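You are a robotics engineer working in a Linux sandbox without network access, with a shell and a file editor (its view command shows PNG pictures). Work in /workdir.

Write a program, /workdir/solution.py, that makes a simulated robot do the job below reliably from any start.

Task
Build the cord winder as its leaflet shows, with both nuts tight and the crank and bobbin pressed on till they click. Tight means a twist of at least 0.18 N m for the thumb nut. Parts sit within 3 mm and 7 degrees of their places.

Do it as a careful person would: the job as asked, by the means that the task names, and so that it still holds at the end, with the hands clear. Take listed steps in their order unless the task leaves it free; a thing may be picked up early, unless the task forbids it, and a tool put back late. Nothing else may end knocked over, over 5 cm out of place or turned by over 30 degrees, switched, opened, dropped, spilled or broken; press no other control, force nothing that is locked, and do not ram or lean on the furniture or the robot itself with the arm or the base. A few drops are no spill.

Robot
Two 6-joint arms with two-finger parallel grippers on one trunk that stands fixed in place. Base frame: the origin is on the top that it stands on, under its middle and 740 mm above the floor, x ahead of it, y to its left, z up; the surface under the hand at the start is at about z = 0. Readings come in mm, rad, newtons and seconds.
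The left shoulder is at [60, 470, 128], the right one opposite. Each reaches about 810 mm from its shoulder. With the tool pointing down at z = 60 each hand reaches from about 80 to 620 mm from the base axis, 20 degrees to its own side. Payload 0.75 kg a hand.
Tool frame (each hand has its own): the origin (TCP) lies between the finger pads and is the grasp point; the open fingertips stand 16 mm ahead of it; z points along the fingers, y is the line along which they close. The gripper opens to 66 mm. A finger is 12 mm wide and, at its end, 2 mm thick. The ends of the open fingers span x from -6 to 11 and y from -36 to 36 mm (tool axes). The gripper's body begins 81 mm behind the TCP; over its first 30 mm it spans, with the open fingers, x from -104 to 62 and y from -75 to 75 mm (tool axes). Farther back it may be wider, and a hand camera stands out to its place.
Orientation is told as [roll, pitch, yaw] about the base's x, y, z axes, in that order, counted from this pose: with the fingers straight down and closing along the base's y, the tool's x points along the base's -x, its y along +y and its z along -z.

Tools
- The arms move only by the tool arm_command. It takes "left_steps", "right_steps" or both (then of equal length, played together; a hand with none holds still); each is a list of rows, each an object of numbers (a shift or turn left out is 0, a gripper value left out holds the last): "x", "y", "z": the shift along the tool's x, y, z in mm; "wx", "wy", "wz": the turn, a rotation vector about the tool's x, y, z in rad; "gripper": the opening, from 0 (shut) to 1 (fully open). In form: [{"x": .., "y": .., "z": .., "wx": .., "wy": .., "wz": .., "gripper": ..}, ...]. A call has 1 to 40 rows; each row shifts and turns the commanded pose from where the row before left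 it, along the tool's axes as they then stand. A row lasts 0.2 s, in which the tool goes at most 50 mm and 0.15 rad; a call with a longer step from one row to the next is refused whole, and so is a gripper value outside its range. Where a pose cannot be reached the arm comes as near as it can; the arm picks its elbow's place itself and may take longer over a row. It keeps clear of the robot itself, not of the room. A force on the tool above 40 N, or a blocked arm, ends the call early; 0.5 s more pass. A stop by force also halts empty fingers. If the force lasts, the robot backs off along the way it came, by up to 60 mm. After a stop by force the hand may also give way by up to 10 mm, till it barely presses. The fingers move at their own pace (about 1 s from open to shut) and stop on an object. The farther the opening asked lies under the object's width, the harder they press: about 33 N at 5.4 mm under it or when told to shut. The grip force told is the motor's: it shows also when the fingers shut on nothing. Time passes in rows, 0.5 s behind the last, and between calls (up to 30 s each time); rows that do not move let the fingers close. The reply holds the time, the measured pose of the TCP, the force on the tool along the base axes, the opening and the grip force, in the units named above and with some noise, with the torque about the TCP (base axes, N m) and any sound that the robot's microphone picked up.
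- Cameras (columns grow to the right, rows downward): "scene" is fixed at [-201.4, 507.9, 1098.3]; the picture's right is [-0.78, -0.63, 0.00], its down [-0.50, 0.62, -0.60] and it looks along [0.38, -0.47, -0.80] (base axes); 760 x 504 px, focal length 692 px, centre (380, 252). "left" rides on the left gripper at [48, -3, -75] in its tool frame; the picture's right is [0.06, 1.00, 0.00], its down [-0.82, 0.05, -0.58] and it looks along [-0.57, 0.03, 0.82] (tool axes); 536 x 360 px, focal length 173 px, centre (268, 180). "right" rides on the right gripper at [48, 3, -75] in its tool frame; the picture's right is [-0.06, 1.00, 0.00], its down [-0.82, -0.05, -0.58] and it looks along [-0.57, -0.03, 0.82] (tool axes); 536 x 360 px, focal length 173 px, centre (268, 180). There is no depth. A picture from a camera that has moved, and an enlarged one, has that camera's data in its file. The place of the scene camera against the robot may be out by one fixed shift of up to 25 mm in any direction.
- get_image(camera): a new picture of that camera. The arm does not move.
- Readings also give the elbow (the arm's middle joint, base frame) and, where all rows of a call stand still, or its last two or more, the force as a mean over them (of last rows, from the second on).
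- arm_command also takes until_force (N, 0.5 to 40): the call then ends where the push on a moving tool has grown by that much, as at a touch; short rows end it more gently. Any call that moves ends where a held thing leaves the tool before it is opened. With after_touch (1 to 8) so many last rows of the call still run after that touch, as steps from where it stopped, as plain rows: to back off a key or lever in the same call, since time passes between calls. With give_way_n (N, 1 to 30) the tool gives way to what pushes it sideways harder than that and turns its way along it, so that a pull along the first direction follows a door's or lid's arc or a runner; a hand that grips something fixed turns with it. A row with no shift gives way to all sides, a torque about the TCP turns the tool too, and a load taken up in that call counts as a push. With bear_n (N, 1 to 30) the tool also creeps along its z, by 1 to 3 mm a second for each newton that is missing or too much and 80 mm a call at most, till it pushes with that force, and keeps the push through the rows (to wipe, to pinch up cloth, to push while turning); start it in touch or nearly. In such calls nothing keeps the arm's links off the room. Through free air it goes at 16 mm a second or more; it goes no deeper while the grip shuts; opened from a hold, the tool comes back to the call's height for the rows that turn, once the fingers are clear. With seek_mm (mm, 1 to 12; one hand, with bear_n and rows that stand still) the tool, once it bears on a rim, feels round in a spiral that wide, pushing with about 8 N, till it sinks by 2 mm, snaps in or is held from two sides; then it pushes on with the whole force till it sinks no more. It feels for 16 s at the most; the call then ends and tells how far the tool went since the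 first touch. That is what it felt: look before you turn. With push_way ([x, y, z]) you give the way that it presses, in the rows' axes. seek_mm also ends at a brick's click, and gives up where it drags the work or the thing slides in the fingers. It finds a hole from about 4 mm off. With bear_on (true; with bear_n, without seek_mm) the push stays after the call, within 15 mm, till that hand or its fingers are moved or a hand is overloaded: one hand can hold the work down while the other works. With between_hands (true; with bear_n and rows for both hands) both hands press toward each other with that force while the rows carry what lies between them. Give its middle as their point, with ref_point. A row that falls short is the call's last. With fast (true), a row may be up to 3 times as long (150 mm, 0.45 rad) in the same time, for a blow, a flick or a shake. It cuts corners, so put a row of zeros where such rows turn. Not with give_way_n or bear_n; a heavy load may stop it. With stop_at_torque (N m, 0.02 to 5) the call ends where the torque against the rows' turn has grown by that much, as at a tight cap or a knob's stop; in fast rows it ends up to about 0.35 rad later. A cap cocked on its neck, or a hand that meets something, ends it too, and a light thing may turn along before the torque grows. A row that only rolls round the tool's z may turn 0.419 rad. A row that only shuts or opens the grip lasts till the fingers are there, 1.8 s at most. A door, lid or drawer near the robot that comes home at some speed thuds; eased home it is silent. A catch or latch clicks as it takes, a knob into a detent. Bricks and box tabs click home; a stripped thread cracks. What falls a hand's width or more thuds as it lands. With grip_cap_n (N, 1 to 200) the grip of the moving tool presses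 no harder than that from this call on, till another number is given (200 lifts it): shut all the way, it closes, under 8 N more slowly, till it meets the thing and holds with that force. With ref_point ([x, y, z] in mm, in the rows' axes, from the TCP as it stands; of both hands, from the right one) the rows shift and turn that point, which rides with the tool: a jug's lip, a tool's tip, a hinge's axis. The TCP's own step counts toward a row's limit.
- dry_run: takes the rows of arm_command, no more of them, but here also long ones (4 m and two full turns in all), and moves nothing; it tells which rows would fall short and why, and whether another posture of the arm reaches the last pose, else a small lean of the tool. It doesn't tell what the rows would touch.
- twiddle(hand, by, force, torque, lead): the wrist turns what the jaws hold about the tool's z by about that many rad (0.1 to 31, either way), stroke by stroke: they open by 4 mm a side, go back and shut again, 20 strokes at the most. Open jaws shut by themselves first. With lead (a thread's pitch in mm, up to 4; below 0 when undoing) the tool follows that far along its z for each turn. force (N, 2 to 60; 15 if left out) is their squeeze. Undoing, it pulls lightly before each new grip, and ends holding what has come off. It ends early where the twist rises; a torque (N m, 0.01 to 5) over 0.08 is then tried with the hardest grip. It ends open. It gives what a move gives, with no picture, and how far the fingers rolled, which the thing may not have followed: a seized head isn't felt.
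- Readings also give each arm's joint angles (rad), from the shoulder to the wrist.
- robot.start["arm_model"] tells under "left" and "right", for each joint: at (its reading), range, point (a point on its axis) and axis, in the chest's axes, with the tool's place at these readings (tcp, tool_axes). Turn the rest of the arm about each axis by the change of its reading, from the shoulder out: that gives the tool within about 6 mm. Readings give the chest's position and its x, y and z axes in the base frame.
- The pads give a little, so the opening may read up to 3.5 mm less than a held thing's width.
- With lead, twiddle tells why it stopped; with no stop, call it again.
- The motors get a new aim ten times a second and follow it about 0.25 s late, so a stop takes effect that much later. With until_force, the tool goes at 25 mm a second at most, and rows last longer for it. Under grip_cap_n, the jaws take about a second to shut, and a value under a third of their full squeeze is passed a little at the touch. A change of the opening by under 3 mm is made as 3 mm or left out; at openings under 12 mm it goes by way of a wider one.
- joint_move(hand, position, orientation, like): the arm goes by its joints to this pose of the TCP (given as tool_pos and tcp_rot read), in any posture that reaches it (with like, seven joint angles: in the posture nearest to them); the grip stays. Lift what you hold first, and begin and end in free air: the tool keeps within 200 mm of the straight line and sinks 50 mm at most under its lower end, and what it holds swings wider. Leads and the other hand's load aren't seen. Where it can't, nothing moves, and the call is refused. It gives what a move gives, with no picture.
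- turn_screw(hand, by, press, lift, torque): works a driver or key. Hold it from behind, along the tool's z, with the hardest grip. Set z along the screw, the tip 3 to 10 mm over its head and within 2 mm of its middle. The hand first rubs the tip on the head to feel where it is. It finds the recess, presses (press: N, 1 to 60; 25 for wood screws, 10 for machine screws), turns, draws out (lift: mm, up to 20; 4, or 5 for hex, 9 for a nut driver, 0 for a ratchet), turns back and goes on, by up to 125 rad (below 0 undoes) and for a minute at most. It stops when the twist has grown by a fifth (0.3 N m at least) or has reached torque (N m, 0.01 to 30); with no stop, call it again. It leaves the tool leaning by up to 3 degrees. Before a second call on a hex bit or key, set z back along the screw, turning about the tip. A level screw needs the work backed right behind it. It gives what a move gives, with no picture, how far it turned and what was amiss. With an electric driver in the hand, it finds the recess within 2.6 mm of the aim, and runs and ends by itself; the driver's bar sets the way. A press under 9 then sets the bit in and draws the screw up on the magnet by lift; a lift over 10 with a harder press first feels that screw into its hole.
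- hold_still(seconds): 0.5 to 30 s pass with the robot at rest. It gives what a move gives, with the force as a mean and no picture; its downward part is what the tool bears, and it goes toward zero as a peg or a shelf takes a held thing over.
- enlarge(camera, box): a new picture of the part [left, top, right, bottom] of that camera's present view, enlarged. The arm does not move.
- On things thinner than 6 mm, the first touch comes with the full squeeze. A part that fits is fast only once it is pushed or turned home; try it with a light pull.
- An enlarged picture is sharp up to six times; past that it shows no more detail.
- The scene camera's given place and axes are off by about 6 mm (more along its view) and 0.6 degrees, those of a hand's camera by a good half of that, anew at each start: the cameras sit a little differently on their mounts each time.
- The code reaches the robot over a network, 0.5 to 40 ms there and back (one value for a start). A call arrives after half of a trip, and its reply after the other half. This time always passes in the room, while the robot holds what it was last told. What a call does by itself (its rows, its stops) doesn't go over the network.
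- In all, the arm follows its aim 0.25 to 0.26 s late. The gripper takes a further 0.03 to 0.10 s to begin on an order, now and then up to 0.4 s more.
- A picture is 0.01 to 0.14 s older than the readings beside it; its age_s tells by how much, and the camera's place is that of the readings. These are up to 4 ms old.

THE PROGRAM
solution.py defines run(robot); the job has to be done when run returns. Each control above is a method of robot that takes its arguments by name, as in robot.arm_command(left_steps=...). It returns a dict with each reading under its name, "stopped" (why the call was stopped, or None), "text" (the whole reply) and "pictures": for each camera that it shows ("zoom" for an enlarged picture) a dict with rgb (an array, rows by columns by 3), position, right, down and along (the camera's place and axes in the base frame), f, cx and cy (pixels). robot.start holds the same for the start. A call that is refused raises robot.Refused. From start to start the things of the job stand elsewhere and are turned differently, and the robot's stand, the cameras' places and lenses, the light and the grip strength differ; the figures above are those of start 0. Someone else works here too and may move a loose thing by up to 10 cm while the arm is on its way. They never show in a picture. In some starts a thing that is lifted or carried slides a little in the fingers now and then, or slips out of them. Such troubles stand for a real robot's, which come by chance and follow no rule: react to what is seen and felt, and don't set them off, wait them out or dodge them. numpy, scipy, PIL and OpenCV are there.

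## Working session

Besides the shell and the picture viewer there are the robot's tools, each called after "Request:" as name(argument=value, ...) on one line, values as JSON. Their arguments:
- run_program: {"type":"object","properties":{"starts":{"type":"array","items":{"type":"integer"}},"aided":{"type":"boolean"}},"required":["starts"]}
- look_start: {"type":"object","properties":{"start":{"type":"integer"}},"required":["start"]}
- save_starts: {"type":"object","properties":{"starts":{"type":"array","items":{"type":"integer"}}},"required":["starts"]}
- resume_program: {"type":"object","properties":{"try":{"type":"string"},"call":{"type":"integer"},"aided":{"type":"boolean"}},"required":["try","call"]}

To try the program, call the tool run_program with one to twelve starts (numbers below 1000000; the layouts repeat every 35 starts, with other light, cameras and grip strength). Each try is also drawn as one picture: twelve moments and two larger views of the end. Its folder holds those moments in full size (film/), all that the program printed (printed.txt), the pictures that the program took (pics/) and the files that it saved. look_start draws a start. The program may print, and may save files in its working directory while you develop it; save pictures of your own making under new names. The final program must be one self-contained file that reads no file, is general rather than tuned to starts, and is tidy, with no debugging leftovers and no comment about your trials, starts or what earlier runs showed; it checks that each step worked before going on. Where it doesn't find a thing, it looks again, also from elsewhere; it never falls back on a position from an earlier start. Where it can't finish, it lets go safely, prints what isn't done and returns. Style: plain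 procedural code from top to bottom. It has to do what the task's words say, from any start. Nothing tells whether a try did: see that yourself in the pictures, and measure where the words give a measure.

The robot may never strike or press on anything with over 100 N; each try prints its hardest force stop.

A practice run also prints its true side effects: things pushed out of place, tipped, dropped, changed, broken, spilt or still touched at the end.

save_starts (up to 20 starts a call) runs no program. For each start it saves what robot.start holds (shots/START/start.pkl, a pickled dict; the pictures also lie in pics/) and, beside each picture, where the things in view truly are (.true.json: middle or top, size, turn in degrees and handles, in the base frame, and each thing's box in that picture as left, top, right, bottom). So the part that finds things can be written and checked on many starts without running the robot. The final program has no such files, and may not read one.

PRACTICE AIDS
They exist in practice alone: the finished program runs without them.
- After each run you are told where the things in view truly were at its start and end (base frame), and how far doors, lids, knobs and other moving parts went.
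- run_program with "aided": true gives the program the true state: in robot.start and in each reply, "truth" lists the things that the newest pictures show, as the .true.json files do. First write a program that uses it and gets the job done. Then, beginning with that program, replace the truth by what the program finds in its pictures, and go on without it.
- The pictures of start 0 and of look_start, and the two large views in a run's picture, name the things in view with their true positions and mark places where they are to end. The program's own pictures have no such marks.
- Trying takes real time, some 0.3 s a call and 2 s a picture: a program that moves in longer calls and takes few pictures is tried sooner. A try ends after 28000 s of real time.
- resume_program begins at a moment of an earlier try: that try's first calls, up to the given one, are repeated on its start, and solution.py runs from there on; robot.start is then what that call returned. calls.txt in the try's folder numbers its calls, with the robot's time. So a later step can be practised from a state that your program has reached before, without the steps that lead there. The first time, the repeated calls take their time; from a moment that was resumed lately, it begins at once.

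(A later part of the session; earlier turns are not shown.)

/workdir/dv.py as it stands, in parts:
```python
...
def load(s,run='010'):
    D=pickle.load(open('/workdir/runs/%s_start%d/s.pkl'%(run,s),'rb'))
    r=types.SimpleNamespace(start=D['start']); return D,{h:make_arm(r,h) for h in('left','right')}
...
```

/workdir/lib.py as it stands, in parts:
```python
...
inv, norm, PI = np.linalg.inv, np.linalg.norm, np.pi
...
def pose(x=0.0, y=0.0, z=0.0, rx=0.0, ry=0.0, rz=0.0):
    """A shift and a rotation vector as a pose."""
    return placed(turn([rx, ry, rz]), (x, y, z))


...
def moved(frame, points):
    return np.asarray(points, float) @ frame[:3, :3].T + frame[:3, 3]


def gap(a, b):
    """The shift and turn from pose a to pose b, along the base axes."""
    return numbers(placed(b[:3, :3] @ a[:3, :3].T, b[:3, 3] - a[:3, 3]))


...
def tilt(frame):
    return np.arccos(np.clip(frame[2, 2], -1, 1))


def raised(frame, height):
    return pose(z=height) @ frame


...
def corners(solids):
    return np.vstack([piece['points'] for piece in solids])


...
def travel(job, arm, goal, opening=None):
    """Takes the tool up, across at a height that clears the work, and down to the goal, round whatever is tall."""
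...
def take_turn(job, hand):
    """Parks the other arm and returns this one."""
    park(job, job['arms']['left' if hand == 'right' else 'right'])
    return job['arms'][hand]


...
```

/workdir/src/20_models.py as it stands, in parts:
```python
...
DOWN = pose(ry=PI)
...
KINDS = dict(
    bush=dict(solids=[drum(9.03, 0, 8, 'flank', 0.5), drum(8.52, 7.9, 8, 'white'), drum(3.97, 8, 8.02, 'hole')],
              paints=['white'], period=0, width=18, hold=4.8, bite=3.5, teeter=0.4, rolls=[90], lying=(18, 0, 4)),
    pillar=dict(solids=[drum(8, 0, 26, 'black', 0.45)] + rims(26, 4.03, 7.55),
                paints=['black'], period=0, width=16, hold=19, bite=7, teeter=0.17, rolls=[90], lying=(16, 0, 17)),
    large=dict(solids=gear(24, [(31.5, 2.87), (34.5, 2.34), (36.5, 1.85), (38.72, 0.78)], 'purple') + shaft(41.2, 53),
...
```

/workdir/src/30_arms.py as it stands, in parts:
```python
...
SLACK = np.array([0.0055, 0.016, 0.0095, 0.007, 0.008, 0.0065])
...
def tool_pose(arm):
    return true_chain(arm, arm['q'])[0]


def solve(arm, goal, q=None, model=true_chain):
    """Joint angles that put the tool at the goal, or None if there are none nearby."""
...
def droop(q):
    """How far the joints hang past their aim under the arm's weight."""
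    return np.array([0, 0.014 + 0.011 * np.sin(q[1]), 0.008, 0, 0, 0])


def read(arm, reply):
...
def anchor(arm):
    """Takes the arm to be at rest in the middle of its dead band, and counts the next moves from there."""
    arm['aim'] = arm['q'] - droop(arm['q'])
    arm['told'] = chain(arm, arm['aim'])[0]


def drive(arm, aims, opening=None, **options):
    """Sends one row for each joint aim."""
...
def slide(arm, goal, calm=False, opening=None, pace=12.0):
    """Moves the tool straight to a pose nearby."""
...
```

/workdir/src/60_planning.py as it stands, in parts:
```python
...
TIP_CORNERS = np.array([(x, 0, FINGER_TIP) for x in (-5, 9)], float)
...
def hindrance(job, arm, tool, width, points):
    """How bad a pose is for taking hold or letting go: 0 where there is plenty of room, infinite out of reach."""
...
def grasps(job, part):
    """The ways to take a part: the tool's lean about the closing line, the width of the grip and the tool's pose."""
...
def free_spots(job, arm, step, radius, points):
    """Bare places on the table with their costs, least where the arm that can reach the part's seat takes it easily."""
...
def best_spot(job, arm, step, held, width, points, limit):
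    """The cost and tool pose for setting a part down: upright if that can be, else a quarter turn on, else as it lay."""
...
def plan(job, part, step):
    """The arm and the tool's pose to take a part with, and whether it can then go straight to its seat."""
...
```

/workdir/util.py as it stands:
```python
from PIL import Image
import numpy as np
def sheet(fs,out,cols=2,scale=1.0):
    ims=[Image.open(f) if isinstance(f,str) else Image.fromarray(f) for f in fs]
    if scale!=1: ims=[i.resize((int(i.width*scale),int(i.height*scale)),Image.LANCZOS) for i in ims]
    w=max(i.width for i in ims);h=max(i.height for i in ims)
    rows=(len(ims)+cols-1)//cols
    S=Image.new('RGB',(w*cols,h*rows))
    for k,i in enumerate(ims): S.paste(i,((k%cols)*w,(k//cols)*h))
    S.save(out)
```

```bash
cd /workdir && cat src/55_finding.py src/60_planning.py
```

```text
# ---------------------------------------------------------------- finding the parts

def assembled(job):
    """The parts that are on the board already, as (solids, pose) things."""
    return [thing(part, job['board']) for part in job['built']]


def support_under(job, point):
    return BOARD_TOP if (abs(moved(inv(job['board']), point)[:2]) < (140, 62)).all() else 0.0


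def resting_poses(kind):
    """The ways in which a part can rest on a level top, with its middle over the origin."""
    points = corners(kind['solids'])
    for roll in [0] + kind['rolls']:
        for yaw in np.arange(24 if roll % 180 or kind['period'] > PI else 1) * PI / 12:
            frame = pose(rz=yaw) @ pose(rx=np.radians(roll))
            centre = moved(frame, (points.min(0) + points.max(0)) / 2)
            yield pose(-centre[0], -centre[1], -moved(frame, points)[:, 2].min()) @ frame


def coloured(job, tile, kind):
    """The pixels that have a part's colours and don't belong to what is built."""
    if 'taken' not in tile:
        tile['taken'] = tinted(tile)['hidden'] | (grown(stencil(tile, assembled(job)), int(tile['f'] / 120)) > 0)
    mask = np.max([painted(tile, paint) for paint in kind['paints']], axis=0) * ~tile['taken']
    return cv2.morphologyEx(mask, cv2.MORPH_OPEN, np.ones((2, 2), np.uint8))


def expected(tile, kind, frame):
    """The pixels that would have a part's colours if it lay there. A bush's flank is bright only when it faces up."""
    return stencil(tile, [(kind['solids'], frame)], kind['paints'] + ['flank'] * int(tilt(frame) > 0.5)) * ~tile['taken']


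def centroid(mask):
    sums = cv2.moments(mask, True)
    return np.array([sums['m10'], sums['m01']]) / max(sums['m00'], 1) + 0.5


def laid_on(job, tile, kind, blob):
    """The resting poses of a part that cover a blob best, shifted onto it."""
    results, spot = [], centroid(blob)
    for frame in resting_poses(kind):
        height = moved(frame, corners(kind['solids']))[:, 2].max() / 2
        floor = support_under(job, on_level(tile, spot, BOARD_TOP + height)[0])
        aim = on_level(tile, spot, floor + height)[0]
        frame = pose(aim[0], aim[1], floor) @ frame
        for _ in range(5):
            shape = expected(tile, kind, frame)
            shift = aim - on_level(tile, centroid(shape), aim[2])[0]
            if not shape.any() or norm(shift) < 1:
                break
            frame = pose(*shift) @ frame
        results.append((np.count_nonzero(shape & blob) / max(np.count_nonzero(shape | blob), 1), frame))
        ratio = np.count_nonzero(blob) / max(np.count_nonzero(shape), 1)
        if len(results) == 1 and (not 0.25 < ratio < 2.8 or results[0][0] > 0.85):
            break
    results.sort(key=lambda result: -result[0] - 0.2 * (tilt(result[1]) < 0.1 and kind['period'] <= PI))
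    return [frame for overlap, frame in results[:4] if overlap > max(0.3, results[0][0] - 0.15)]


def agreement(kind, frame, tiles, masks):
    """How well the colours of all the pictures that show a place agree with a part's lying there."""
    both = either = 0.0
    for tile, mask in zip(tiles, masks):
        spot, distance = pixels(tile, frame[:3, 3]), norm(frame[:3, 3] - tile['camera'][:3, 3])
        if (abs(spot - (WIDTH / 2, HEIGHT / 2)) < (WIDTH, HEIGHT)).all() and distance < 480:
            shape = expected(tile, kind, frame)
            near = mask * grown(shape, int(6 * tile['f'] / distance))
            both, either = both + np.count_nonzero(shape & near), either + np.count_nonzero(shape | near)
    return both / (either + 40)


def fit_part(kind, guess, tiles, screens, spread, reach, about=None):
    """A part's pose from its edges, and how well they bear it out."""
    reaches = [reach / 1.8 ** k for k in range(6) if reach / 1.8 ** k > 0.9] + [0.6]
    frame, support, _ = fit(kind['solids'], guess, tiles, screens, spread, reaches, 0.6, about)
    return frame, support.sum() / (len(support) + 15)


def fit_resting(job, name, guesses, tiles, reach, turns):
    """The best fit of a loose part from some guesses, each with some turns about its axis."""
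    kind, fits = KINDS[name], []
    for guess in guesses:
        screens = assembled(job) + [(BOARD, job['board'])] * int(support_under(job, guess[:3, 3]) == 0)
        lying = tilt(guess) > 0.1
        spread = [5, 5, 1.5] + [0.1 if lying else 0.012] * 2 + [0.15]
        for k in range(turns if 0 < kind['period'] <= PI else 1):
            turned = guess @ pose(rz=k * kind['period'] / turns)
            frame, support = fit_part(kind, turned, tiles, screens, spread, reach, pose(*middle(dict(kind=name, pose=guess))))
            fits.append((frame, support - 0.1 * (lying and name != 'crank')))
        if max(support for _, support in fits) > 0.78:
            break
    return max(fits, key=lambda result: result[1])


def spot_parts(job, name, views):
    """Sightings of parts of one kind in some views, the surest first."""
    tiles = [tile for view in views for tile in view]
    if name == 'cover':
        frame, contrast = rectangle(top_view(tiles, glassy, 16)[0], 218, 40, 15, np.radians(np.arange(0, 180, 2)))
        return [dict(kind=name, pose=raised(frame, 12), score=1.2 + contrast)] * int(contrast > 0.1)
    kind, found, blobs = KINDS[name], [], []
    masks = [coloured(job, tile, kind) for tile in tiles]
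    for tile, mask in zip(tiles, masks):
        count, labels, stats, spots = cv2.connectedComponentsWithStats(grown(mask, max(1, int(tile['f'] / 200))))
        for index in range(1, count):
            point = on_level(tile, spots[index], 15)[0]
            distance = norm(point - tile['camera'][:3, 3])
            if 100 < stats[index, 4] * (distance / tile['f']) ** 2 < 9000 and distance < 440 and point[0] > 0:
                blobs.append((distance, point, tile, mask * (labels == index)))
    for _, point, tile, blob in sorted(blobs, key=lambda entry: entry[0]):
        if any(part['score'] > 1.35 and clearance(point[None], [thing(part)])[0] < 15 for part in found):
            continue
        guesses = laid_on(job, tile, kind, blob)
        if guesses and agreement(kind, guesses[0], tiles, masks) > 0.2:
            frame, support = fit_resting(job, name, guesses, next(view for view in views if any(t is tile for t in view)), 4, 3)
            colours = agreement(kind, frame, tiles, masks)
            if support > 0.45 and colours > 0.25:
                found.append(dict(kind=name, pose=frame, score=support + colours, support=support))
    return distinct(found)


def distinct(parts):
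    """The surest of all sightings that claim the same place."""
    kept = []
    for part in sorted(parts, key=lambda part: -part['score']):
        if all(clearance(middle(a)[None], [thing(b)])[0] > 9 for other in kept for a, b in ((part, other), (other, part))):
            kept.append(part)
    return kept


def cover_way_round(frame, tiles):
    """The cover's pose, turned so that its inner holes lie where the pictures show less tint."""
    def tint(x):
        points = moved(frame, [(x + dx, dy, 3) for dx in (-1, 0, 1) for dy in (-1, 0, 1)])
        values = []
        for tile in tiles:
            spots = pixels(tile, points)[None]
            seen = sample(np.float32(~tinted(tile)['hidden']), spots)[0] > 0.99
            values += list(sample(tile['colour'], spots)[0][seen] @ [-0.93, 0.37])
        return np.mean(values) if values else np.nan
    contrast = np.nansum([tint(-x) - tint(x) for x in COVER_HOLES])
    return frame @ pose(rz=PI * (contrast < 0)), abs(contrast)


def take_stock(job, views):
    """Finds the loose parts in a survey, and charts everything else that stands on the table."""
    tiles = refresh(job, views)
    wanted = [step['kind'] for step in STEPS[len(job['built']):]]
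    parts = distinct([part for name in dict.fromkeys(wanted) for part in spot_parts(job, name, views)])
    known = [(BOARD, job['board'])] + assembled(job) + [thing(part) for part in parts if part['kind'] != 'cover']
    for tile in tiles:
        tile['other'] = clutter(tile) & (grown(stencil(tile, known), 9) == 0)
    other, _ = top_view(tiles, lambda tile: tile['other'], 3)
    # Leaflets, walls and the robot are wide, and have less colour than the flat things that lie about.
    dull, count = top_view(tiles, lambda tile: tile['other'] & (tile['strength'] < 0.5), 0)
    _, labels, stats, _ = cv2.connectedComponentsWithStats(grown(np.uint8((dull > 0.3) | (count < 0.02)), 1))
    wide = np.uint8((stats[labels, 2:4].min(2) * CELL > 60) & (labels > 0))
    tall = grown(1 - grown(1 - grown(wide, 14), 23), 8) > 0
    chart_room(job, tall)
    job['clutter'] = GRID[cv2.morphologyEx(np.uint8(other > 0.45), cv2.MORPH_OPEN, np.ones((2, 2), np.uint8)) > 0]
    job['loose'] = [part for part in parts if charted(job['room'], middle(part))[0] > -5]


# ---------------------------------------------------------------- choosing how to take a part

PAD_X = 2.0
SPARE = 15.0
TIP_CORNERS = np.array([(x, 0, FINGER_TIP) for x in (-5, 9)], float)
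SLAB_TOP = np.array([(x, y, BOARD_TOP - 4) for x in np.linspace(-140, 140, 41) for y in np.linspace(-62, 62, 19)])
PUSHED = ('nut', 'bobbin', 'crank')


def likely_parts(job):
    """The surest sightings: of each kind, as many as are still to be built in."""
    wanted, parts = [step['kind'] for step in STEPS[len(job['built']):]], []
    for part in sorted(job['loose'], key=lambda part: -part['score']):
        if part['kind'] in wanted:
            wanted.remove(part['kind'])
            parts.append(part)
    return parts


def obstacles(job, part):
    """Points on all the low things that a hand has to stay clear of, but for this part."""
    things = [(BOARD[1:], job['board'])] + assembled(job) + [thing(other) for other in likely_parts(job) if other is not part]
    litter = job['clutter'][charted(job['room'], job['clutter']) > 0]
    if part is not None:
        litter = litter[clearance(np.c_[litter, np.full(len(litter), middle(part)[2])], [thing(part)]) > 9]
    points = np.vstack([moved(job['board'], SLAB_TOP), np.c_[litter, np.full(len(litter), 14.0)]]
                       + [moved(frame, corners(solids)) for solids, frame in things])
    return points[np.unique((points / 4).round(), axis=0, return_index=True)[1]]


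def hindrance(job, arm, tool, width, points):
    """How bad a pose is for taking hold or letting go: 0 where there is plenty of room, infinite out of reach."""
    above = raised(tool, 25)
    q = reachable(arm, tool) if stretch(arm, above) < 580 and elbow_room(arm, above) > 17 else None
    if q is None:
        return np.inf
    near = points[norm(points - moved(tool, (0, 0, -80)), axis=1) < 200]
    fingers = clearance(near, fingers_at(tool, width + SPARE)).min(initial=99)
    palm = clearance(near, [(PALM, tool)]).min(initial=99)
    joints = np.minimum(q - arm['range'][:, 0], arm['range'][:, 1] - q).min()
    shortfalls = np.array([(9 - fingers) / 3.5, (15 - palm) / 6, (20 - headroom(job, arm, tool)) / 14,
                           (stretch(arm, above) - 540) / 25, (0.45 - joints) / 0.14, (abs(q[3]) - 0.5) / 0.6])
    return (np.maximum(shortfalls, 0) ** 2).sum()


def grasps(job, part):
    """The ways to take a part: the tool's lean about the closing line, the width of the grip and the tool's pose."""
    kind, frame = KINDS[part['kind']], part['pose']
    yaws = np.arange(24) * PI / 12
    if tilt(frame) < 0.5:
        width, spot, bite, leans = kind['width'], (0, 0, kind['hold']), kind['bite'], (0, 0.2, 0.35, 0.5)
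        if kind['period'] > PI:
            yaws = heading(frame) + np.array([0, PI])
    else:
        width, spot, bite, leans = kind['lying'][0], (kind['lying'][1], 0, kind['lying'][2]), 6, (0, 0.3, 0.45, 0.6, 0.75, 0.87)
        if tilt(frame) < 2.9:
            yaws = np.arctan2(frame[1, 2], frame[0, 2]) + np.array([0, PI])
    spot = moved(frame, spot)
    for lean in sorted({side * lean for lean in leans for side in (1, -1)}):
        for yaw in yaws:
            tool = pose(*spot, rz=yaw) @ DOWN @ pose(ry=lean) @ pose(x=-PAD_X * (part['kind'] != 'nut'), z=bite - FINGER_TIP)
            floor = spot[2] - bite - 0.5 if tilt(frame) < 0.5 else moved(frame, corners(kind['solids']))[:, 2].min() + 1
            yield lean, width, raised(tool, max(0, floor - moved(tool, TIP_CORNERS)[:, 2].min()))


def meshing(job, name):
    """The turn on the board at which a gear's teeth fall between those of the gear before it."""
    before = job['built'][-1]
    own, other = KINDS[name]['period'], KINDS[before['kind']]['period']
    return PI + own / 2 - heading(before['pose']) * own / other


def seats(job, step):
    """All the poses on the board in which a part counts as rightly placed."""
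    period = KINDS[step['kind']]['period']
    if step['kind'] in ('medium', 'small'):
        yaws = meshing(job, step['kind']) + np.arange(0, 2 * PI - 0.01, period)
    else:
        yaws = np.arange(0, 2 * PI - 0.01, period if step['keyed'] else PI / 12)
    return [step['seat'] @ pose(rz=yaw) for yaw in yaws]


def best_seat(job, arm, step, held, width, points):
    """The cost and pose of the seat that suits a part as it is held."""
    options = []
    for seat in seats(job, step):
        tool = job['board'] @ seat @ inv(held)
        over = raised(tool, step['entry'] - seat[2, 3] + 8)
        options.append((hindrance(job, arm, tool, width, points) + max(0, stretch(arm, over) - 555) / 8
                        + (np.inf if stretch(arm, over) > 580 else 0), seat))
    return min(options, key=lambda option: option[0])


def free_spots(job, arm, step, radius, points):
    """Bare places on the table with their costs, least where the arm that can reach the part's seat takes it easily."""
    seat = raised(job['board'] @ step['seat'], 60) @ DOWN
    taker = min(job['arms'].values(), key=lambda other: stretch(other, seat))
    spots = GRID[::6, ::6].reshape(-1, 2)
    own, reach = (norm(spots - other['shoulder'][:2], axis=1) for other in (arm, taker))
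    free, room = cKDTree(points[:, :2]).query(spots)[0] - radius, charted(job['room'], spots)
    costs = (np.clip((35 - free) / 12, 0, 9) ** 2 + np.clip((135 - room) / 30, 0, 9) ** 2
             + np.clip(abs(reach - 400) / 20 - 6, 0, 5) + np.clip(abs(own - 400) / 50 - 2, 0, 9))
    usable = np.flatnonzero((free > 14) & (room > 70) & (own < 650) & (spots[:, 0] > 90))
    return [(costs[index], spots[index]) for index in usable[np.argsort(costs[usable])][:40]]


def best_spot(job, arm, step, held, width, points, limit):
    """The cost and tool pose for setting a part down: upright if that can be, else a quarter turn on, else as it lay."""
    kind = KINDS[step['kind']]
    upright = np.arctan2(held[0, 2], -held[2, 2])
    shape = moved(held, corners(kind['solids']))
    best = limit, None
    for extra, left in (0, 0), (1, kind['teeter']), (9, PI / 2), (12, abs(upright)):
        lean = upright - np.sign(upright) * left
        if abs(lean) > 0.88 or left > abs(upright) or left > 0 and abs(upright) < 0.6:
            continue
        body = moved(DOWN @ pose(ry=lean), shape)
        centre = (body.min(0) + body.max(0)) / 2
        height = max(0.3 - body[:, 2].min(), 0.5 - moved(DOWN @ pose(ry=lean), TIP_CORNERS)[:, 2].min())
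        for cost, spot in free_spots(job, arm, step, norm(body[:, :2] - centre[:2], axis=1).max(), points):
            for yaw in np.arange(12) * PI / 6:
                tool = pose(*spot, height, rz=yaw) @ pose(-centre[0], -centre[1]) @ DOWN @ pose(ry=lean)
                inward = (arm['shoulder'][:2] - spot) / norm(arm['shoulder'][:2] - spot)
                total = extra + cost + 2 * abs(lean) + (left > 1) * 4 * (1 - (tool @ held)[:2, 2] @ inward)
                if total < best[0]:
                    total += hindrance(job, arm, tool, width, points)
                    best = min(best, (total, tool), key=lambda option: option[0])
    return best


def plan(job, part, step):
    """The arm and the tool's pose to take a part with, and whether it can then go straight to its seat."""
    points, standing = obstacles(job, part), tilt(part['pose']) < 0.5
    picks = [(hindrance(job, arm, tool, width, points) + abs(lean) * (6 if standing else 2), arm, lean, width, tool)
             for arm in job['arms'].values() for lean, width, tool in grasps(job, part)]
    best, tried = (200, None), set()
    for cost, arm, lean, width, tool in sorted(picks, key=lambda pick: pick[0]):
        if cost >= best[0]:
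            break
        held = inv(tool) @ part['pose']
        way = arm['hand'], lean, np.sign(held[0, 2]) * (not standing)
        if standing and (step['keyed'] or way not in tried) and (lean == 0 or step['kind'] not in PUSHED):
            total = cost + best_seat(job, arm, step, held, width, points)[0]
            if total < best[0]:
                best = total, (arm, tool, True)
        detour = 5 + 6 * part.get('moves', 0) * standing + 100 * (step['kind'] == 'cover')
        if way not in tried and cost + detour < best[0]:
            total, down = best_spot(job, arm, step, held, width, points, best[0] - cost - detour)
            if down is not None:
                best = cost + detour + total, (arm, tool, False)
        tried.add(way)
    if best[1] is None:
        raise RuntimeError('no hand can get at the %s' % step['name'])
    return best[1]
```

```bash
cd /workdir; cat build.sh dev_hooks.py dev_which.py dv.py t23.py exp.py; ls runs
```

```text
#!/bin/bash
# build.sh            -> final solution.py
# build.sh exp.py     -> solution.py with dev helpers and an experiment appended
cd /workdir
cat src/*.py > lib.py
if [ -n "$1" ]; then cat lib.py dev_which.py dev_hooks.py "$1" > solution.py; else cp lib.py solution.py; fi
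python3 -m py_compile solution.py
import pickle, time
from PIL import Image


def _wrap(name, after):
    f = globals()[name]
    def g(*a, **k):
        t0 = time.process_time(); r = f(*a, **k); after(r, time.process_time() - t0, *a, **k); return r
    globals()[name] = g
np.set_printoptions(precision=2, suppress=True, linewidth=200)
def N(T): return numbers(T) * [1, 1, 1, 57.3, 57.3, 57.3]
def slim(tiles): return [{k: t[k] for k in ('rgb', 'f', 'centre', 'q', 'opening', 'hand', 'tool', 'camera')} for t in tiles]
def bare(job):
    return dict(job, arms={h: {k: v for k, v in a.items() if k not in ('robot', 'reply')} for h, a in job['arms'].items()})
STARTS={0: [287.9, 8.6, 214.6, 321.1, -430.4, 241.6], 1: [396.4, 469.6, 276.4, 257.6, -378.2, 281.6], 2: [288.5, 8.3, 214.6, 350.0, -276.4, 262.9], 3: [397.0, 470.7, 279.6, 348.8, -396.5, 284.9], 4: [395.9, 469.4, 203.7, 320.6, -306.5, 344.7], 5: [288.4, 9.8, 213.8, 383.7, -285.0, 248.5], 6: [347.7, 59.6, 213.7, 291.3, -199.7, 277.0], 7: [395.9, 470.8, 203.8, 342.3, -335.2, 309.6], 8: [396.5, 469.5, 251.3, 352.3, -370.2, 256.8], 9: [395.3, 469.2, 203.0, 316.9, -394.4, 311.7], 10: [395.5, 470.5, 203.5, 286.1, -304.2, 318.8], 11: [395.2, 470.7, 203.2, 300.5, -291.0, 325.0], 12: [395.4, 469.4, 203.4, 288.6, -389.3, 311.1], 13: [288.6, -1.2, 214.0, 335.5, -419.3, 338.7], 14: [288.5, -4.1, 217.7, 275.2, -315.5, 337.5], 15: [395.7, 469.5, 203.5, 265.1, -324.0, 341.9], 16: [396.9, 469.4, 286.6, 355.4, -453.6, 292.3], 17: [344.2, 76.0, 214.3, 310.2, -280.8, 276.1], 18: [395.0, 469.0, 203.1, 285.4, -403.7, 345.4], 19: [397.2, 470.8, 286.9, 303.9, -413.9, 293.1]}
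def which(robot):
    v=np.array(robot.start["left_tool_pos"]+robot.start["right_tool_pos"]); return min(STARTS,key=lambda s:np.abs(v-STARTS[s]).sum())
import pickle,types,time,json,sys
from lib import *
from util import sheet
from PIL import Image
np.set_printoptions(precision=2,suppress=True,linewidth=200)
def quad(ts): return np.vstack([np.hstack([t['rgb'] for t in ts[i:i+2]]) for i in (0,2)])
def truth_of(s):
    T=json.load(open('/workdir/shots/%d/pics/000_scene.true.json'%s)); return T if isinstance(T,list) else T['things']
def load(s,run='010'):
    D=pickle.load(open('/workdir/runs/%s_start%d/s.pkl'%(run,s),'rb'))
    r=types.SimpleNamespace(start=D['start']); return D,{h:make_arm(r,h) for h in('left','right')}
def fresh(D,arms):
    for g in D['survey']+D['cal']+D['fingers']:
        for t in g: posed(t,arms[t['hand']])
def draw(tile,solids,T,screens=[],img=None,col=(0,255,0),step=0.5,gamma=1):
    img=(255*(tile['rgb']/255.)**gamma).astype(np.uint8) if img is None else img
    P,N,o=outline(solids,T,tile['camera'],screens,step)
    for u in pixels(tile,moved(T,P)):
        if 0<=u[0]<img.shape[1] and 0<=u[1]<img.shape[0]: img[int(u[1]),int(u[0])]=col
    return img
def load_job(path):
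    D=pickle.load(open('/workdir/runs/%s/s.pkl'%path,'rb')); job=D['job']
    tiles=refresh(job,D['views']); return job,D['views'],tiles
def topimg(tiles,h=0):
    im=np.dstack([top_view(tiles,lambda t:t['rgb'][...,c],h)[0] for c in range(3)])
    return np.uint8(np.clip(im,0,255))
def upimg(im): return np.ascontiguousarray(im.swapaxes(0,1)[::-1,::-1])
from dv import *
import lib,copy
NAME={'white bush':'bush','large gear':'large','medium gear':'medium','small gear':'small','black pillar':'pillar','gear cover':'cover','cord spool':'spool','cord guide':'guide','thumb nut':'nut','crank':'crank','empty bobbin':'bobbin'}
job0,_,_=load_job('012_start2')
for a in job0['arms'].values(): a['errors']*=0
def world(s):
    tr=truth_of(s); job=dict(arms=job0['arms'],board=pose(*tr[0]['centre'][:2],rz=np.radians(tr[0]['yaw'])),top=66,built=[],loose=[])
    for t in tr:
        if t['name'] not in NAME: continue
        k=NAME[t['name']]; c=t['centre']; T=pose(c[0],c[1],12*(k=='cover'),rz=np.radians(t['yaw']))
        if k=='crank': T=pose(*c,rz=np.radians(t['yaw']))@pose(rx=PI/2)@pose(-18,0,-18)
        job['loose'].append(dict(kind=k,pose=T,score=1.5))
        if k=='cover': C=T
    X,Y=GRID[...,0],GRID[...,1]
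    chart_room(job,((X>C[0,3]+70)&(abs(Y-job['board'][1,3])<210))|((X>520)&(Y>360))|(norm(GRID-[60,470],axis=2)<115)|(norm(GRID-[60,-470],axis=2)<115)|(Y<-620))
    job['clutter']=np.vstack([GRID[(Y>325)&(X>180)&(X<500)],moved(C,[(x,y,0) for x in(-70,70) for y in range(-26,27,4)])[:,:2]])
    return job
if __name__=='__main__':
  for s in map(int,sys.argv[1:]):
    job=world(s); row=[]; t0=time.time()
    for step in STEPS:
        txt=''
        for n in range(4):
            part=[p for p in job['loose'] if p['kind']==step['kind']]
            if not part: txt='missing'; arm=None; break
            part=part[0]
            try: arm,tool,direct=plan(job,part,step)
            except RuntimeError as e: txt+=' FAIL'; arm=None; break
            lean,w,_=min(grasps(job,part),key=lambda g:norm(g[2]-tool)); pts=obstacles(job,part); held=inv(tool)@part['pose']
            txt+='%s%s'%(arm['hand'][0].upper(),'' if lean==0 else '%+d'%np.degrees(lean)); c=hindrance(job,arm,tool,w,pts)
            if c>1.5: txt+='(%.0f)'%c
            if direct:
                c,seat=best_seat(job,arm,step,held,w,pts)
                if c>1.5: txt+='[%.0f]'%c
                break
            c,down=best_spot(job,arm,step,held,w,pts,999); T=down@held; txt+='>%d,%d[%.0f]>'%(*T[:2,3],c)
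            part['pose']=pose(*T[:2,3],rz=heading(T)) if tilt(T)<0.9 else T; part['moves']=part.get('moves',0)+1
        job['loose']=[p for p in job['loose'] if p is not part]; job['built'].append(dict(kind=step['kind'],pose=step['seat']))
        job['top']=max(job['top'],moved(step['seat'],corners(KINDS[step['kind']]['solids']))[:,2].max())
        row.append(step['kind'][:3]+':'+txt)
    print(s,'%.0fs'%(time.time()-t0),' '.join(row),flush=True)


def run(robot):
    job = pickle.load(open('/workdir/runs/012_start2/s.pkl', 'rb'))['job']
    for a in job['arms'].values():
        a['robot'] = robot; read(a, robot.hold_still(seconds=0.5)); anchor(a)
    import json
    truth = json.load(open('/workdir/shots/2/pics/000_scene.true.json'))
    if not isinstance(truth, list): truth = truth['things']
    shots = []
    done = set()
    for t in truth:
        name = t['name']
        if name in done or name in ('winder base',): continue
        c = np.array(t['centre']); hand = min(job['arms'], key=lambda h: norm(c - job['arms'][h]['shoulder']))
        arm = job['arms'][hand]; n = 0
        for lean, dist in ((0.0, 60), (0.45, 70), (0.6, 70), (-0.3, 60)):
            best = None
            for yaw in np.arange(0, 2 * PI, 0.2):
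                T = pose(*c, rz=yaw) @ DOWN @ pose(ry=-lean) @ pose(x=-8, z=-dist - t['size'][2] / 2 * (name != 'crank'))
                if reachable(arm, T) is None or headroom(job, arm, T) < 10 or moved(T, BODY)[:, 0].max() > 470: continue
                low = moved(T, [(0, 40, 16), (0, -40, 16), (62, 0, -81), (-104, 0, -81)])
                if low[:, 2].min() < 45: continue
                if (abs(moved(inv(job['board']), low)[:, :2]) < (160, 80)).all(1).any() and low[:, 2].min() < 75: continue
                score = np.cos(yaw - 2.0 * n)
                if best is None or score > best[0]: best = score, T
            if best is None: continue
            n += 1
            take_turn(job, hand); travel(job, arm, best[1])
            r = max(t['size']) / 2 + 6
            pts = c + np.array([(r, 0, 0), (-r, 0, 0), (0, r, 0), (0, -r, 0), (0, 0, r), (0, 0, -min(r, c[2]))])
            if name == 'gear cover': boxes = WIDE + [(179, 60, 357, 180), (90, 60, 268, 180), (268, 60, 446, 180)]
            else: boxes = [box_around(arm, pts, 2)]
            tiles = snap(arm, boxes)
            shots.append(dict(name=name, truth=t, tiles=slim(tiles), lean=lean))
        print(name, n); done.add(name)
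    pickle.dump(shots, open('shots.pkl', 'wb'))
001_start0
003_start0
004_start0
005_start4
006_start4
006_start9
007_start3
007_start7
008_start0
008_start1
008_start2
008_start3
008_start4
008_start5
010_start11
010_start14
010_start15
010_start6
011_start2
012_start2
013_start2
```

View /workdir/start0/pics/000_scene.png

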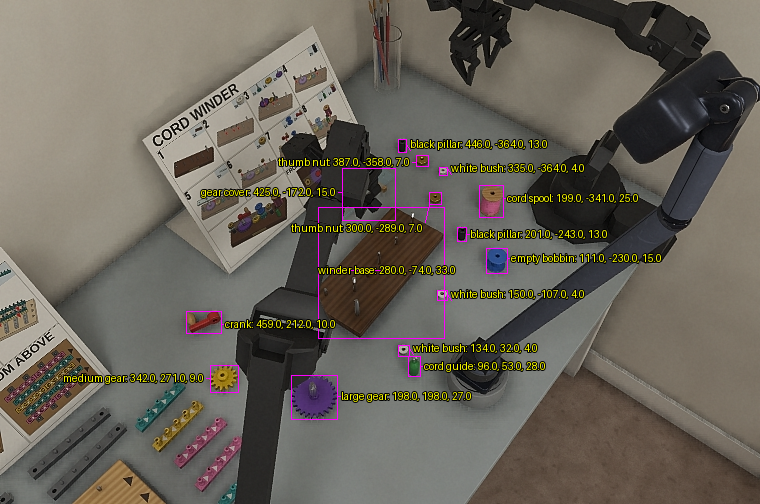

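```bash
cd /workdir && python3 - <<'E'
import re
s=open('src/60_planning.py').read()
s=s.replace("""def best_spot(job, arm, step, held, width, points, limit):""","""def best_spot(job, arm, step, held, width, points, limit, moves):""")
s=s.replace("""    for extra, left in (0, 0), (1, kind['teeter']), (9, PI / 2), (12, abs(upright)):
""","""    for extra, left in (0, 0), (1, kind['teeter']), (12 if abs(upright) > 2 else np.inf, PI / 2), (13 + 30 * moves, abs(upright)):
""")
s=s.replace("if abs(lean) > 0.88 or left","if extra > limit or abs(lean) > 0.88 or left")
s=s.replace("best[0] - cost - detour)","best[0] - cost - detour, part.get('moves', 0))")
open('src/60_planning.py','w').write(s)
s=open('t23.py').read()
s=s.replace("pts,999)","pts,999,part.get('moves',0))").replace("row.append(step['kind'][:3]+':'+txt)","row.append(step['kind'][:3]+':'+txt if step['kind']=='crank' else '')")
s=s.replace("        txt=''\n","        txt=''\n")
s=s.replace("            part=part[0]\n","            part=part[0]\n            if step['kind']!='crank': break\n")
open('t23.py','w').write(s)
E
./build.sh && python3 t23.py $(seq 0 19) | tr -s ' '
python3 - <<'E'
from dv import *
S=[s for s in pickle.load(open('runs/013_start2/shots.pkl','rb')) if s['name']=='gear cover']
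print(len(S),[s['lean'] for s in S],S[0]['truth'])
Image.fromarray(np.vstack([np.hstack([S[0]['tiles'][i]['rgb'] for i in r]) for r in ((0,1,2),(5,6,4))])).save('pics/c.png')
E
```

```text
0 15s cra:L-25>169,-52[16]>R>510,-455[14]>R-25(3)>371,-322[4]>R 
1 12s cra:L-42>144,45[3]>L 
2 5s cra:R-25(8)>363,-462[4]>R 
3 7s cra:L-42>180,27[2]>R 
4 4s cra:L-34>353,253[2]>L 
5 6s cra:L+25(7)>237,222[3]>L[2] 
6 3s cra:L>258,161[13]>R-34(25)>137,-41[15]>R-25>137,-23[14]>R-25>137,-23[14]> 
7 4s cra:L+25(4)>130,89[6]>L 
8 4s cra:L-34>162,-8[3]>R 
9 3s cra:L-34>148,53[3]>R 
10 4s cra:R+17>430,-444[13]>R+17>467,-462[13]>R-25>108,-170[4]>R 
11 4s cra:L-34>162,-8[3]>R 
12 2s cra:R-25(3)>371,-462[4]>R 
13 5s cra:L-42>162,27[2]>R 
14 3s cra:L-25>155,59[5]>R 
15 4s cra:L>198,-29[13]>R+25(3)>162,-126[3]>R 
16 4s cra:L>180,6[13]>L+25>148,35[4]>R 
17 10s cra:L>180,6[13]>L+25>130,71[6]>R 
18 6s cra:L-34>162,-8[3]>R 
19 12s cra:L+34(3)>238,201[14]>L>305,240[15]>L+25>291,204[3]>L Traceback (most recent call last):
  File "<stdin>", line 3, in <module>
IndexError: list index out of range
```

View /workdir/pics/c.png

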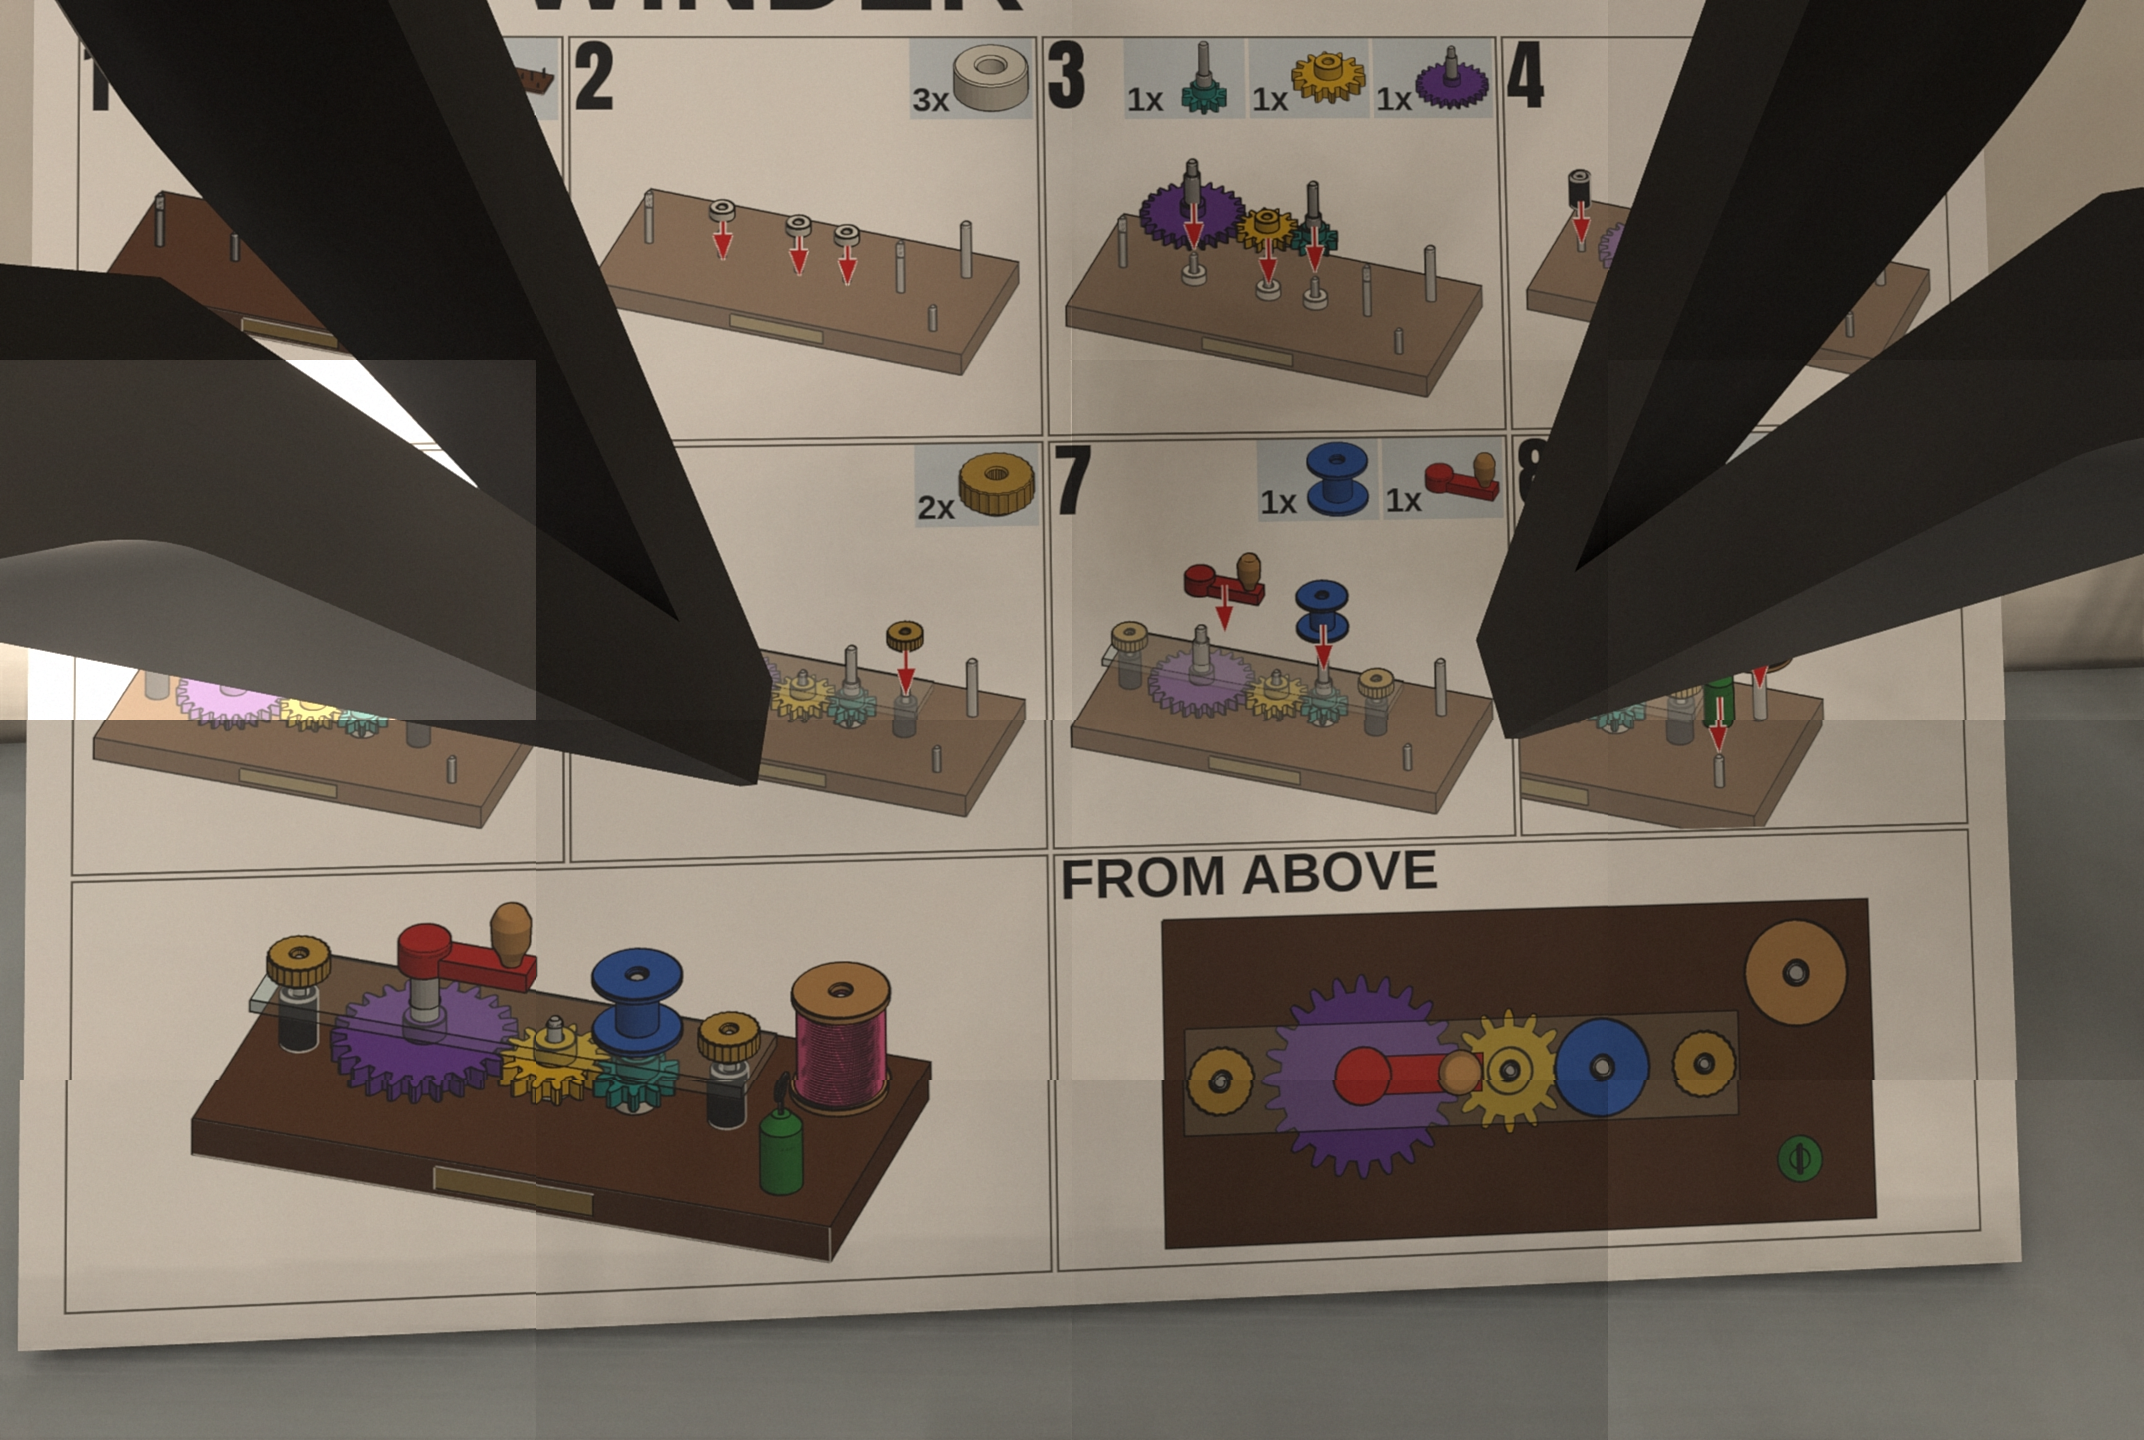

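```bash
cd /workdir && python3 - <<'E'
s=open('src/60_planning.py').read()
a=s.index('def best_spot'); b=s.index('def plan(')
s=s[:a]+'''def best_spot(job, arm, step, part, held, width, points, limit):
    """The cost and tool pose for setting a part down: upright if that can be, else on its side."""
    kind = KINDS[step['kind']]
    upright = np.arctan2(held[0, 2], -held[2, 2])
    shape = moved(held, corners(kind['solids']))
    sideways = 6 if tilt(part['pose']) > 2.4 else 13 + 30 * part.get('moves', 0)
    best = limit, None
    for extra, left in (0, 0), (1, kind['teeter']), (sideways, PI / 2):
        lean = upright - np.sign(upright) * left
        if extra > best[0] or abs(lean) > 0.88 or left > 0 and abs(upright) < 0.6:
            continue
        body = moved(DOWN @ pose(ry=lean), shape)
        centre = (body.min(0) + body.max(0)) / 2
        height = max(0.3 - body[:, 2].min(), 0.5 - moved(DOWN @ pose(ry=lean), TIP_CORNERS)[:, 2].min())
        for cost, spot in free_spots(job, arm, step, norm(body[:, :2] - centre[:2], axis=1).max(), points):
            inward = (arm['shoulder'][:2] - spot) / norm(arm['shoulder'][:2] - spot)
            for yaw in np.arange(12) * PI / 6:
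                tool = pose(*spot, height, rz=yaw) @ pose(-centre[0], -centre[1]) @ DOWN @ pose(ry=lean)
                total = extra + cost + 2 * abs(lean) + (left > 1) * 4 * (1 - (tool @ held)[:2, 2] @ inward)
                if total < best[0]:
                    total += hindrance(job, arm, tool, width, points)
                    best = min(best, (total, tool), key=lambda option: option[0])
    return best


'''+s[b:]
s=s.replace("best_spot(job, arm, step, held, width, points, best[0] - cost - detour, part.get('moves', 0))","best_spot(job, arm, step, part, held, width, points, best[0] - cost - detour)")
open('src/60_planning.py','w').write(s)
s=open('t23.py').read()
s=s.replace("best_spot(job,arm,step,held,w,pts,999,part.get('moves',0))","best_spot(job,arm,step,part,held,w,pts,999)")
open('t23.py','w').write(s)
E
./build.sh && python3 t23.py 0 6 10 15 19 | tr -s ' '
```

```text
0 17s cra:L-17(4)>168,71[20]>L-42(2)>126,-26[4]>R 
6 2s cra:L>258,161[13]>L>258,161[43]>L>258,161[73]>L>258,161[103]> 
10 2s cra:R+17>431,-444[14]>R>431,-444[43]>R>431,-444[73]>R>431,-444[103]> 
15 5s cra:L>198,-29[13]>R+25(3)>162,-126[3]>R 
19 8s cra:L+34(3)>305,240[16]>L+25>291,204[3]>L 
```

```bash
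cd /workdir && python3 - <<'E'
s=open('src/60_planning.py').read()
s=s.replace('''def best_spot(''','''def righting(job, part, points):
    """The cost of taking up a lying part with the hand leaning toward its top, so that it can be stood up."""
    return min(hindrance(job, arm, tool, width, points) for arm in job['arms'].values()
               for lean, width, tool in grasps(job, part) if abs(lean) == 0.6 and tool[:3, 2] @ part['pose'][:3, 2] < 0)


def best_spot(''')
s=s.replace("""            inward = (arm['shoulder'][:2] - spot) / norm(arm['shoulder'][:2] - spot)
""","")
s=s.replace("""                total = extra + cost + 2 * abs(lean) + (left > 1) * 4 * (1 - (tool @ held)[:2, 2] @ inward)
                if total < best[0]:
                    total += hindrance(job, arm, tool, width, points)
                    best = min(best, (total, tool), key=lambda option: option[0])
""","""                total = extra + cost + 2 * abs(lean)
                if total < best[0]:
                    total += hindrance(job, arm, tool, width, points)
                if total < best[0] and left > 1:
                    total += righting(job, dict(part, pose=tool @ held), points)
                if total < best[0]:
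                    best = total, tool
""")
open('src/60_planning.py','w').write(s)
E
./build.sh && python3 t23.py 0 6 10 15 16 17 19 | tr -s ' '
```

```text
0 12s cra:L-17(4)>137,12[18]>R+25>382,-414[3]>R 
6 17s cra:L>144,150[13]>L-49>249,195[1]>L 
10 8s cra:R+17>371,-437[14]>R-49>396,-462[1]>R 
15 9s cra:L>173,48[13]>R+25>162,-126[3]>R 
16 5s cra:L>155,66[13]>R+25>364,-450[3]>R 
17 6s cra:L>155,66[13]>R-34>417,-462[2]>R 
19 10s cra:L+34(3)>209,179[14]>L+25>291,204[3]>L 
```

```bash
cd /workdir && cat >> dev_hooks.py <<'E'


def attach(robot, path):
    D = pickle.load(open(path, 'rb')); job = D['job']
    for a in job['arms'].values():
        a['robot'] = robot; read(a, robot.hold_still(seconds=0.5))
        if 'fresh' not in D: anchor(a)
    return job, D
E
cat > exp.py <<'E'


def creep(arm, goal, within, log):
    end = solve(arm, goal, arm['q'])
    for _ in range(6):
        error = end - arm['q']
        miss = gap(tool_pose(arm), goal)
        log.append(round(norm(miss[:3]), 1))
        if norm(miss[:3]) < within:
            break
        way = np.sign(error) * (abs(error) > 0.0004)
        side = (way > 0).astype(int); six = np.arange(6)
        before = arm['q']
        aim = end + way * arm['slack'][side, six]
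        drive(arm, [aim - droop(end)] * 3 + [end - droop(end)])
        went = (arm['q'] - before) * way > 0.0004
        arm['slack'][side, six] += np.where(went, (end - arm['q']) * way, abs(way) * (abs(error) + 0.1 * SLACK))


def run(robot):
    job, D = attach(robot, '/workdir/runs/012_start2/s.pkl')
    job['built'] = []
    rng = np.random.default_rng(0)
    for hand in ('right', 'left'):
        arm = take_turn(job, hand)
        arm['slack'] = np.array([SLACK, SLACK]) * 0.8
        sg = np.sign(arm['shoulder'][1])
        for x, y, yaw in ((300, 250, 0.3), (300, 60, -1.5), (380, 330, -0.5)):
            T = pose(x, y * sg, 150, rz=yaw * sg) @ DOWN
            travel(job, arm, T)
            print(hand, x, y, 'travel', gap(tool_pose(arm), T)[:3])
            G = raised(T, -45)
            slide(arm, G); print('  slide', gap(tool_pose(arm), G)[:3], 1000 * (solve(arm, G, arm['q']) - arm['q']))
            for k in range(4):
                log = []; t0 = arm['reply']['t']
                creep(arm, G, 0.3, log); a = gap(tool_pose(arm), G)[:3]
                read(arm, robot.hold_still(seconds=2)); print('  creep', log, a, gap(tool_pose(arm), G)[:3], '%.0fs' % (arm['reply']['t'] - t0))
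                G = pose(*rng.normal(0, 1.2, 3)) @ G
            print('  slack', 1000 * arm['slack'].ravel())
E
./build.sh exp.py
```

```text
(no output)
```

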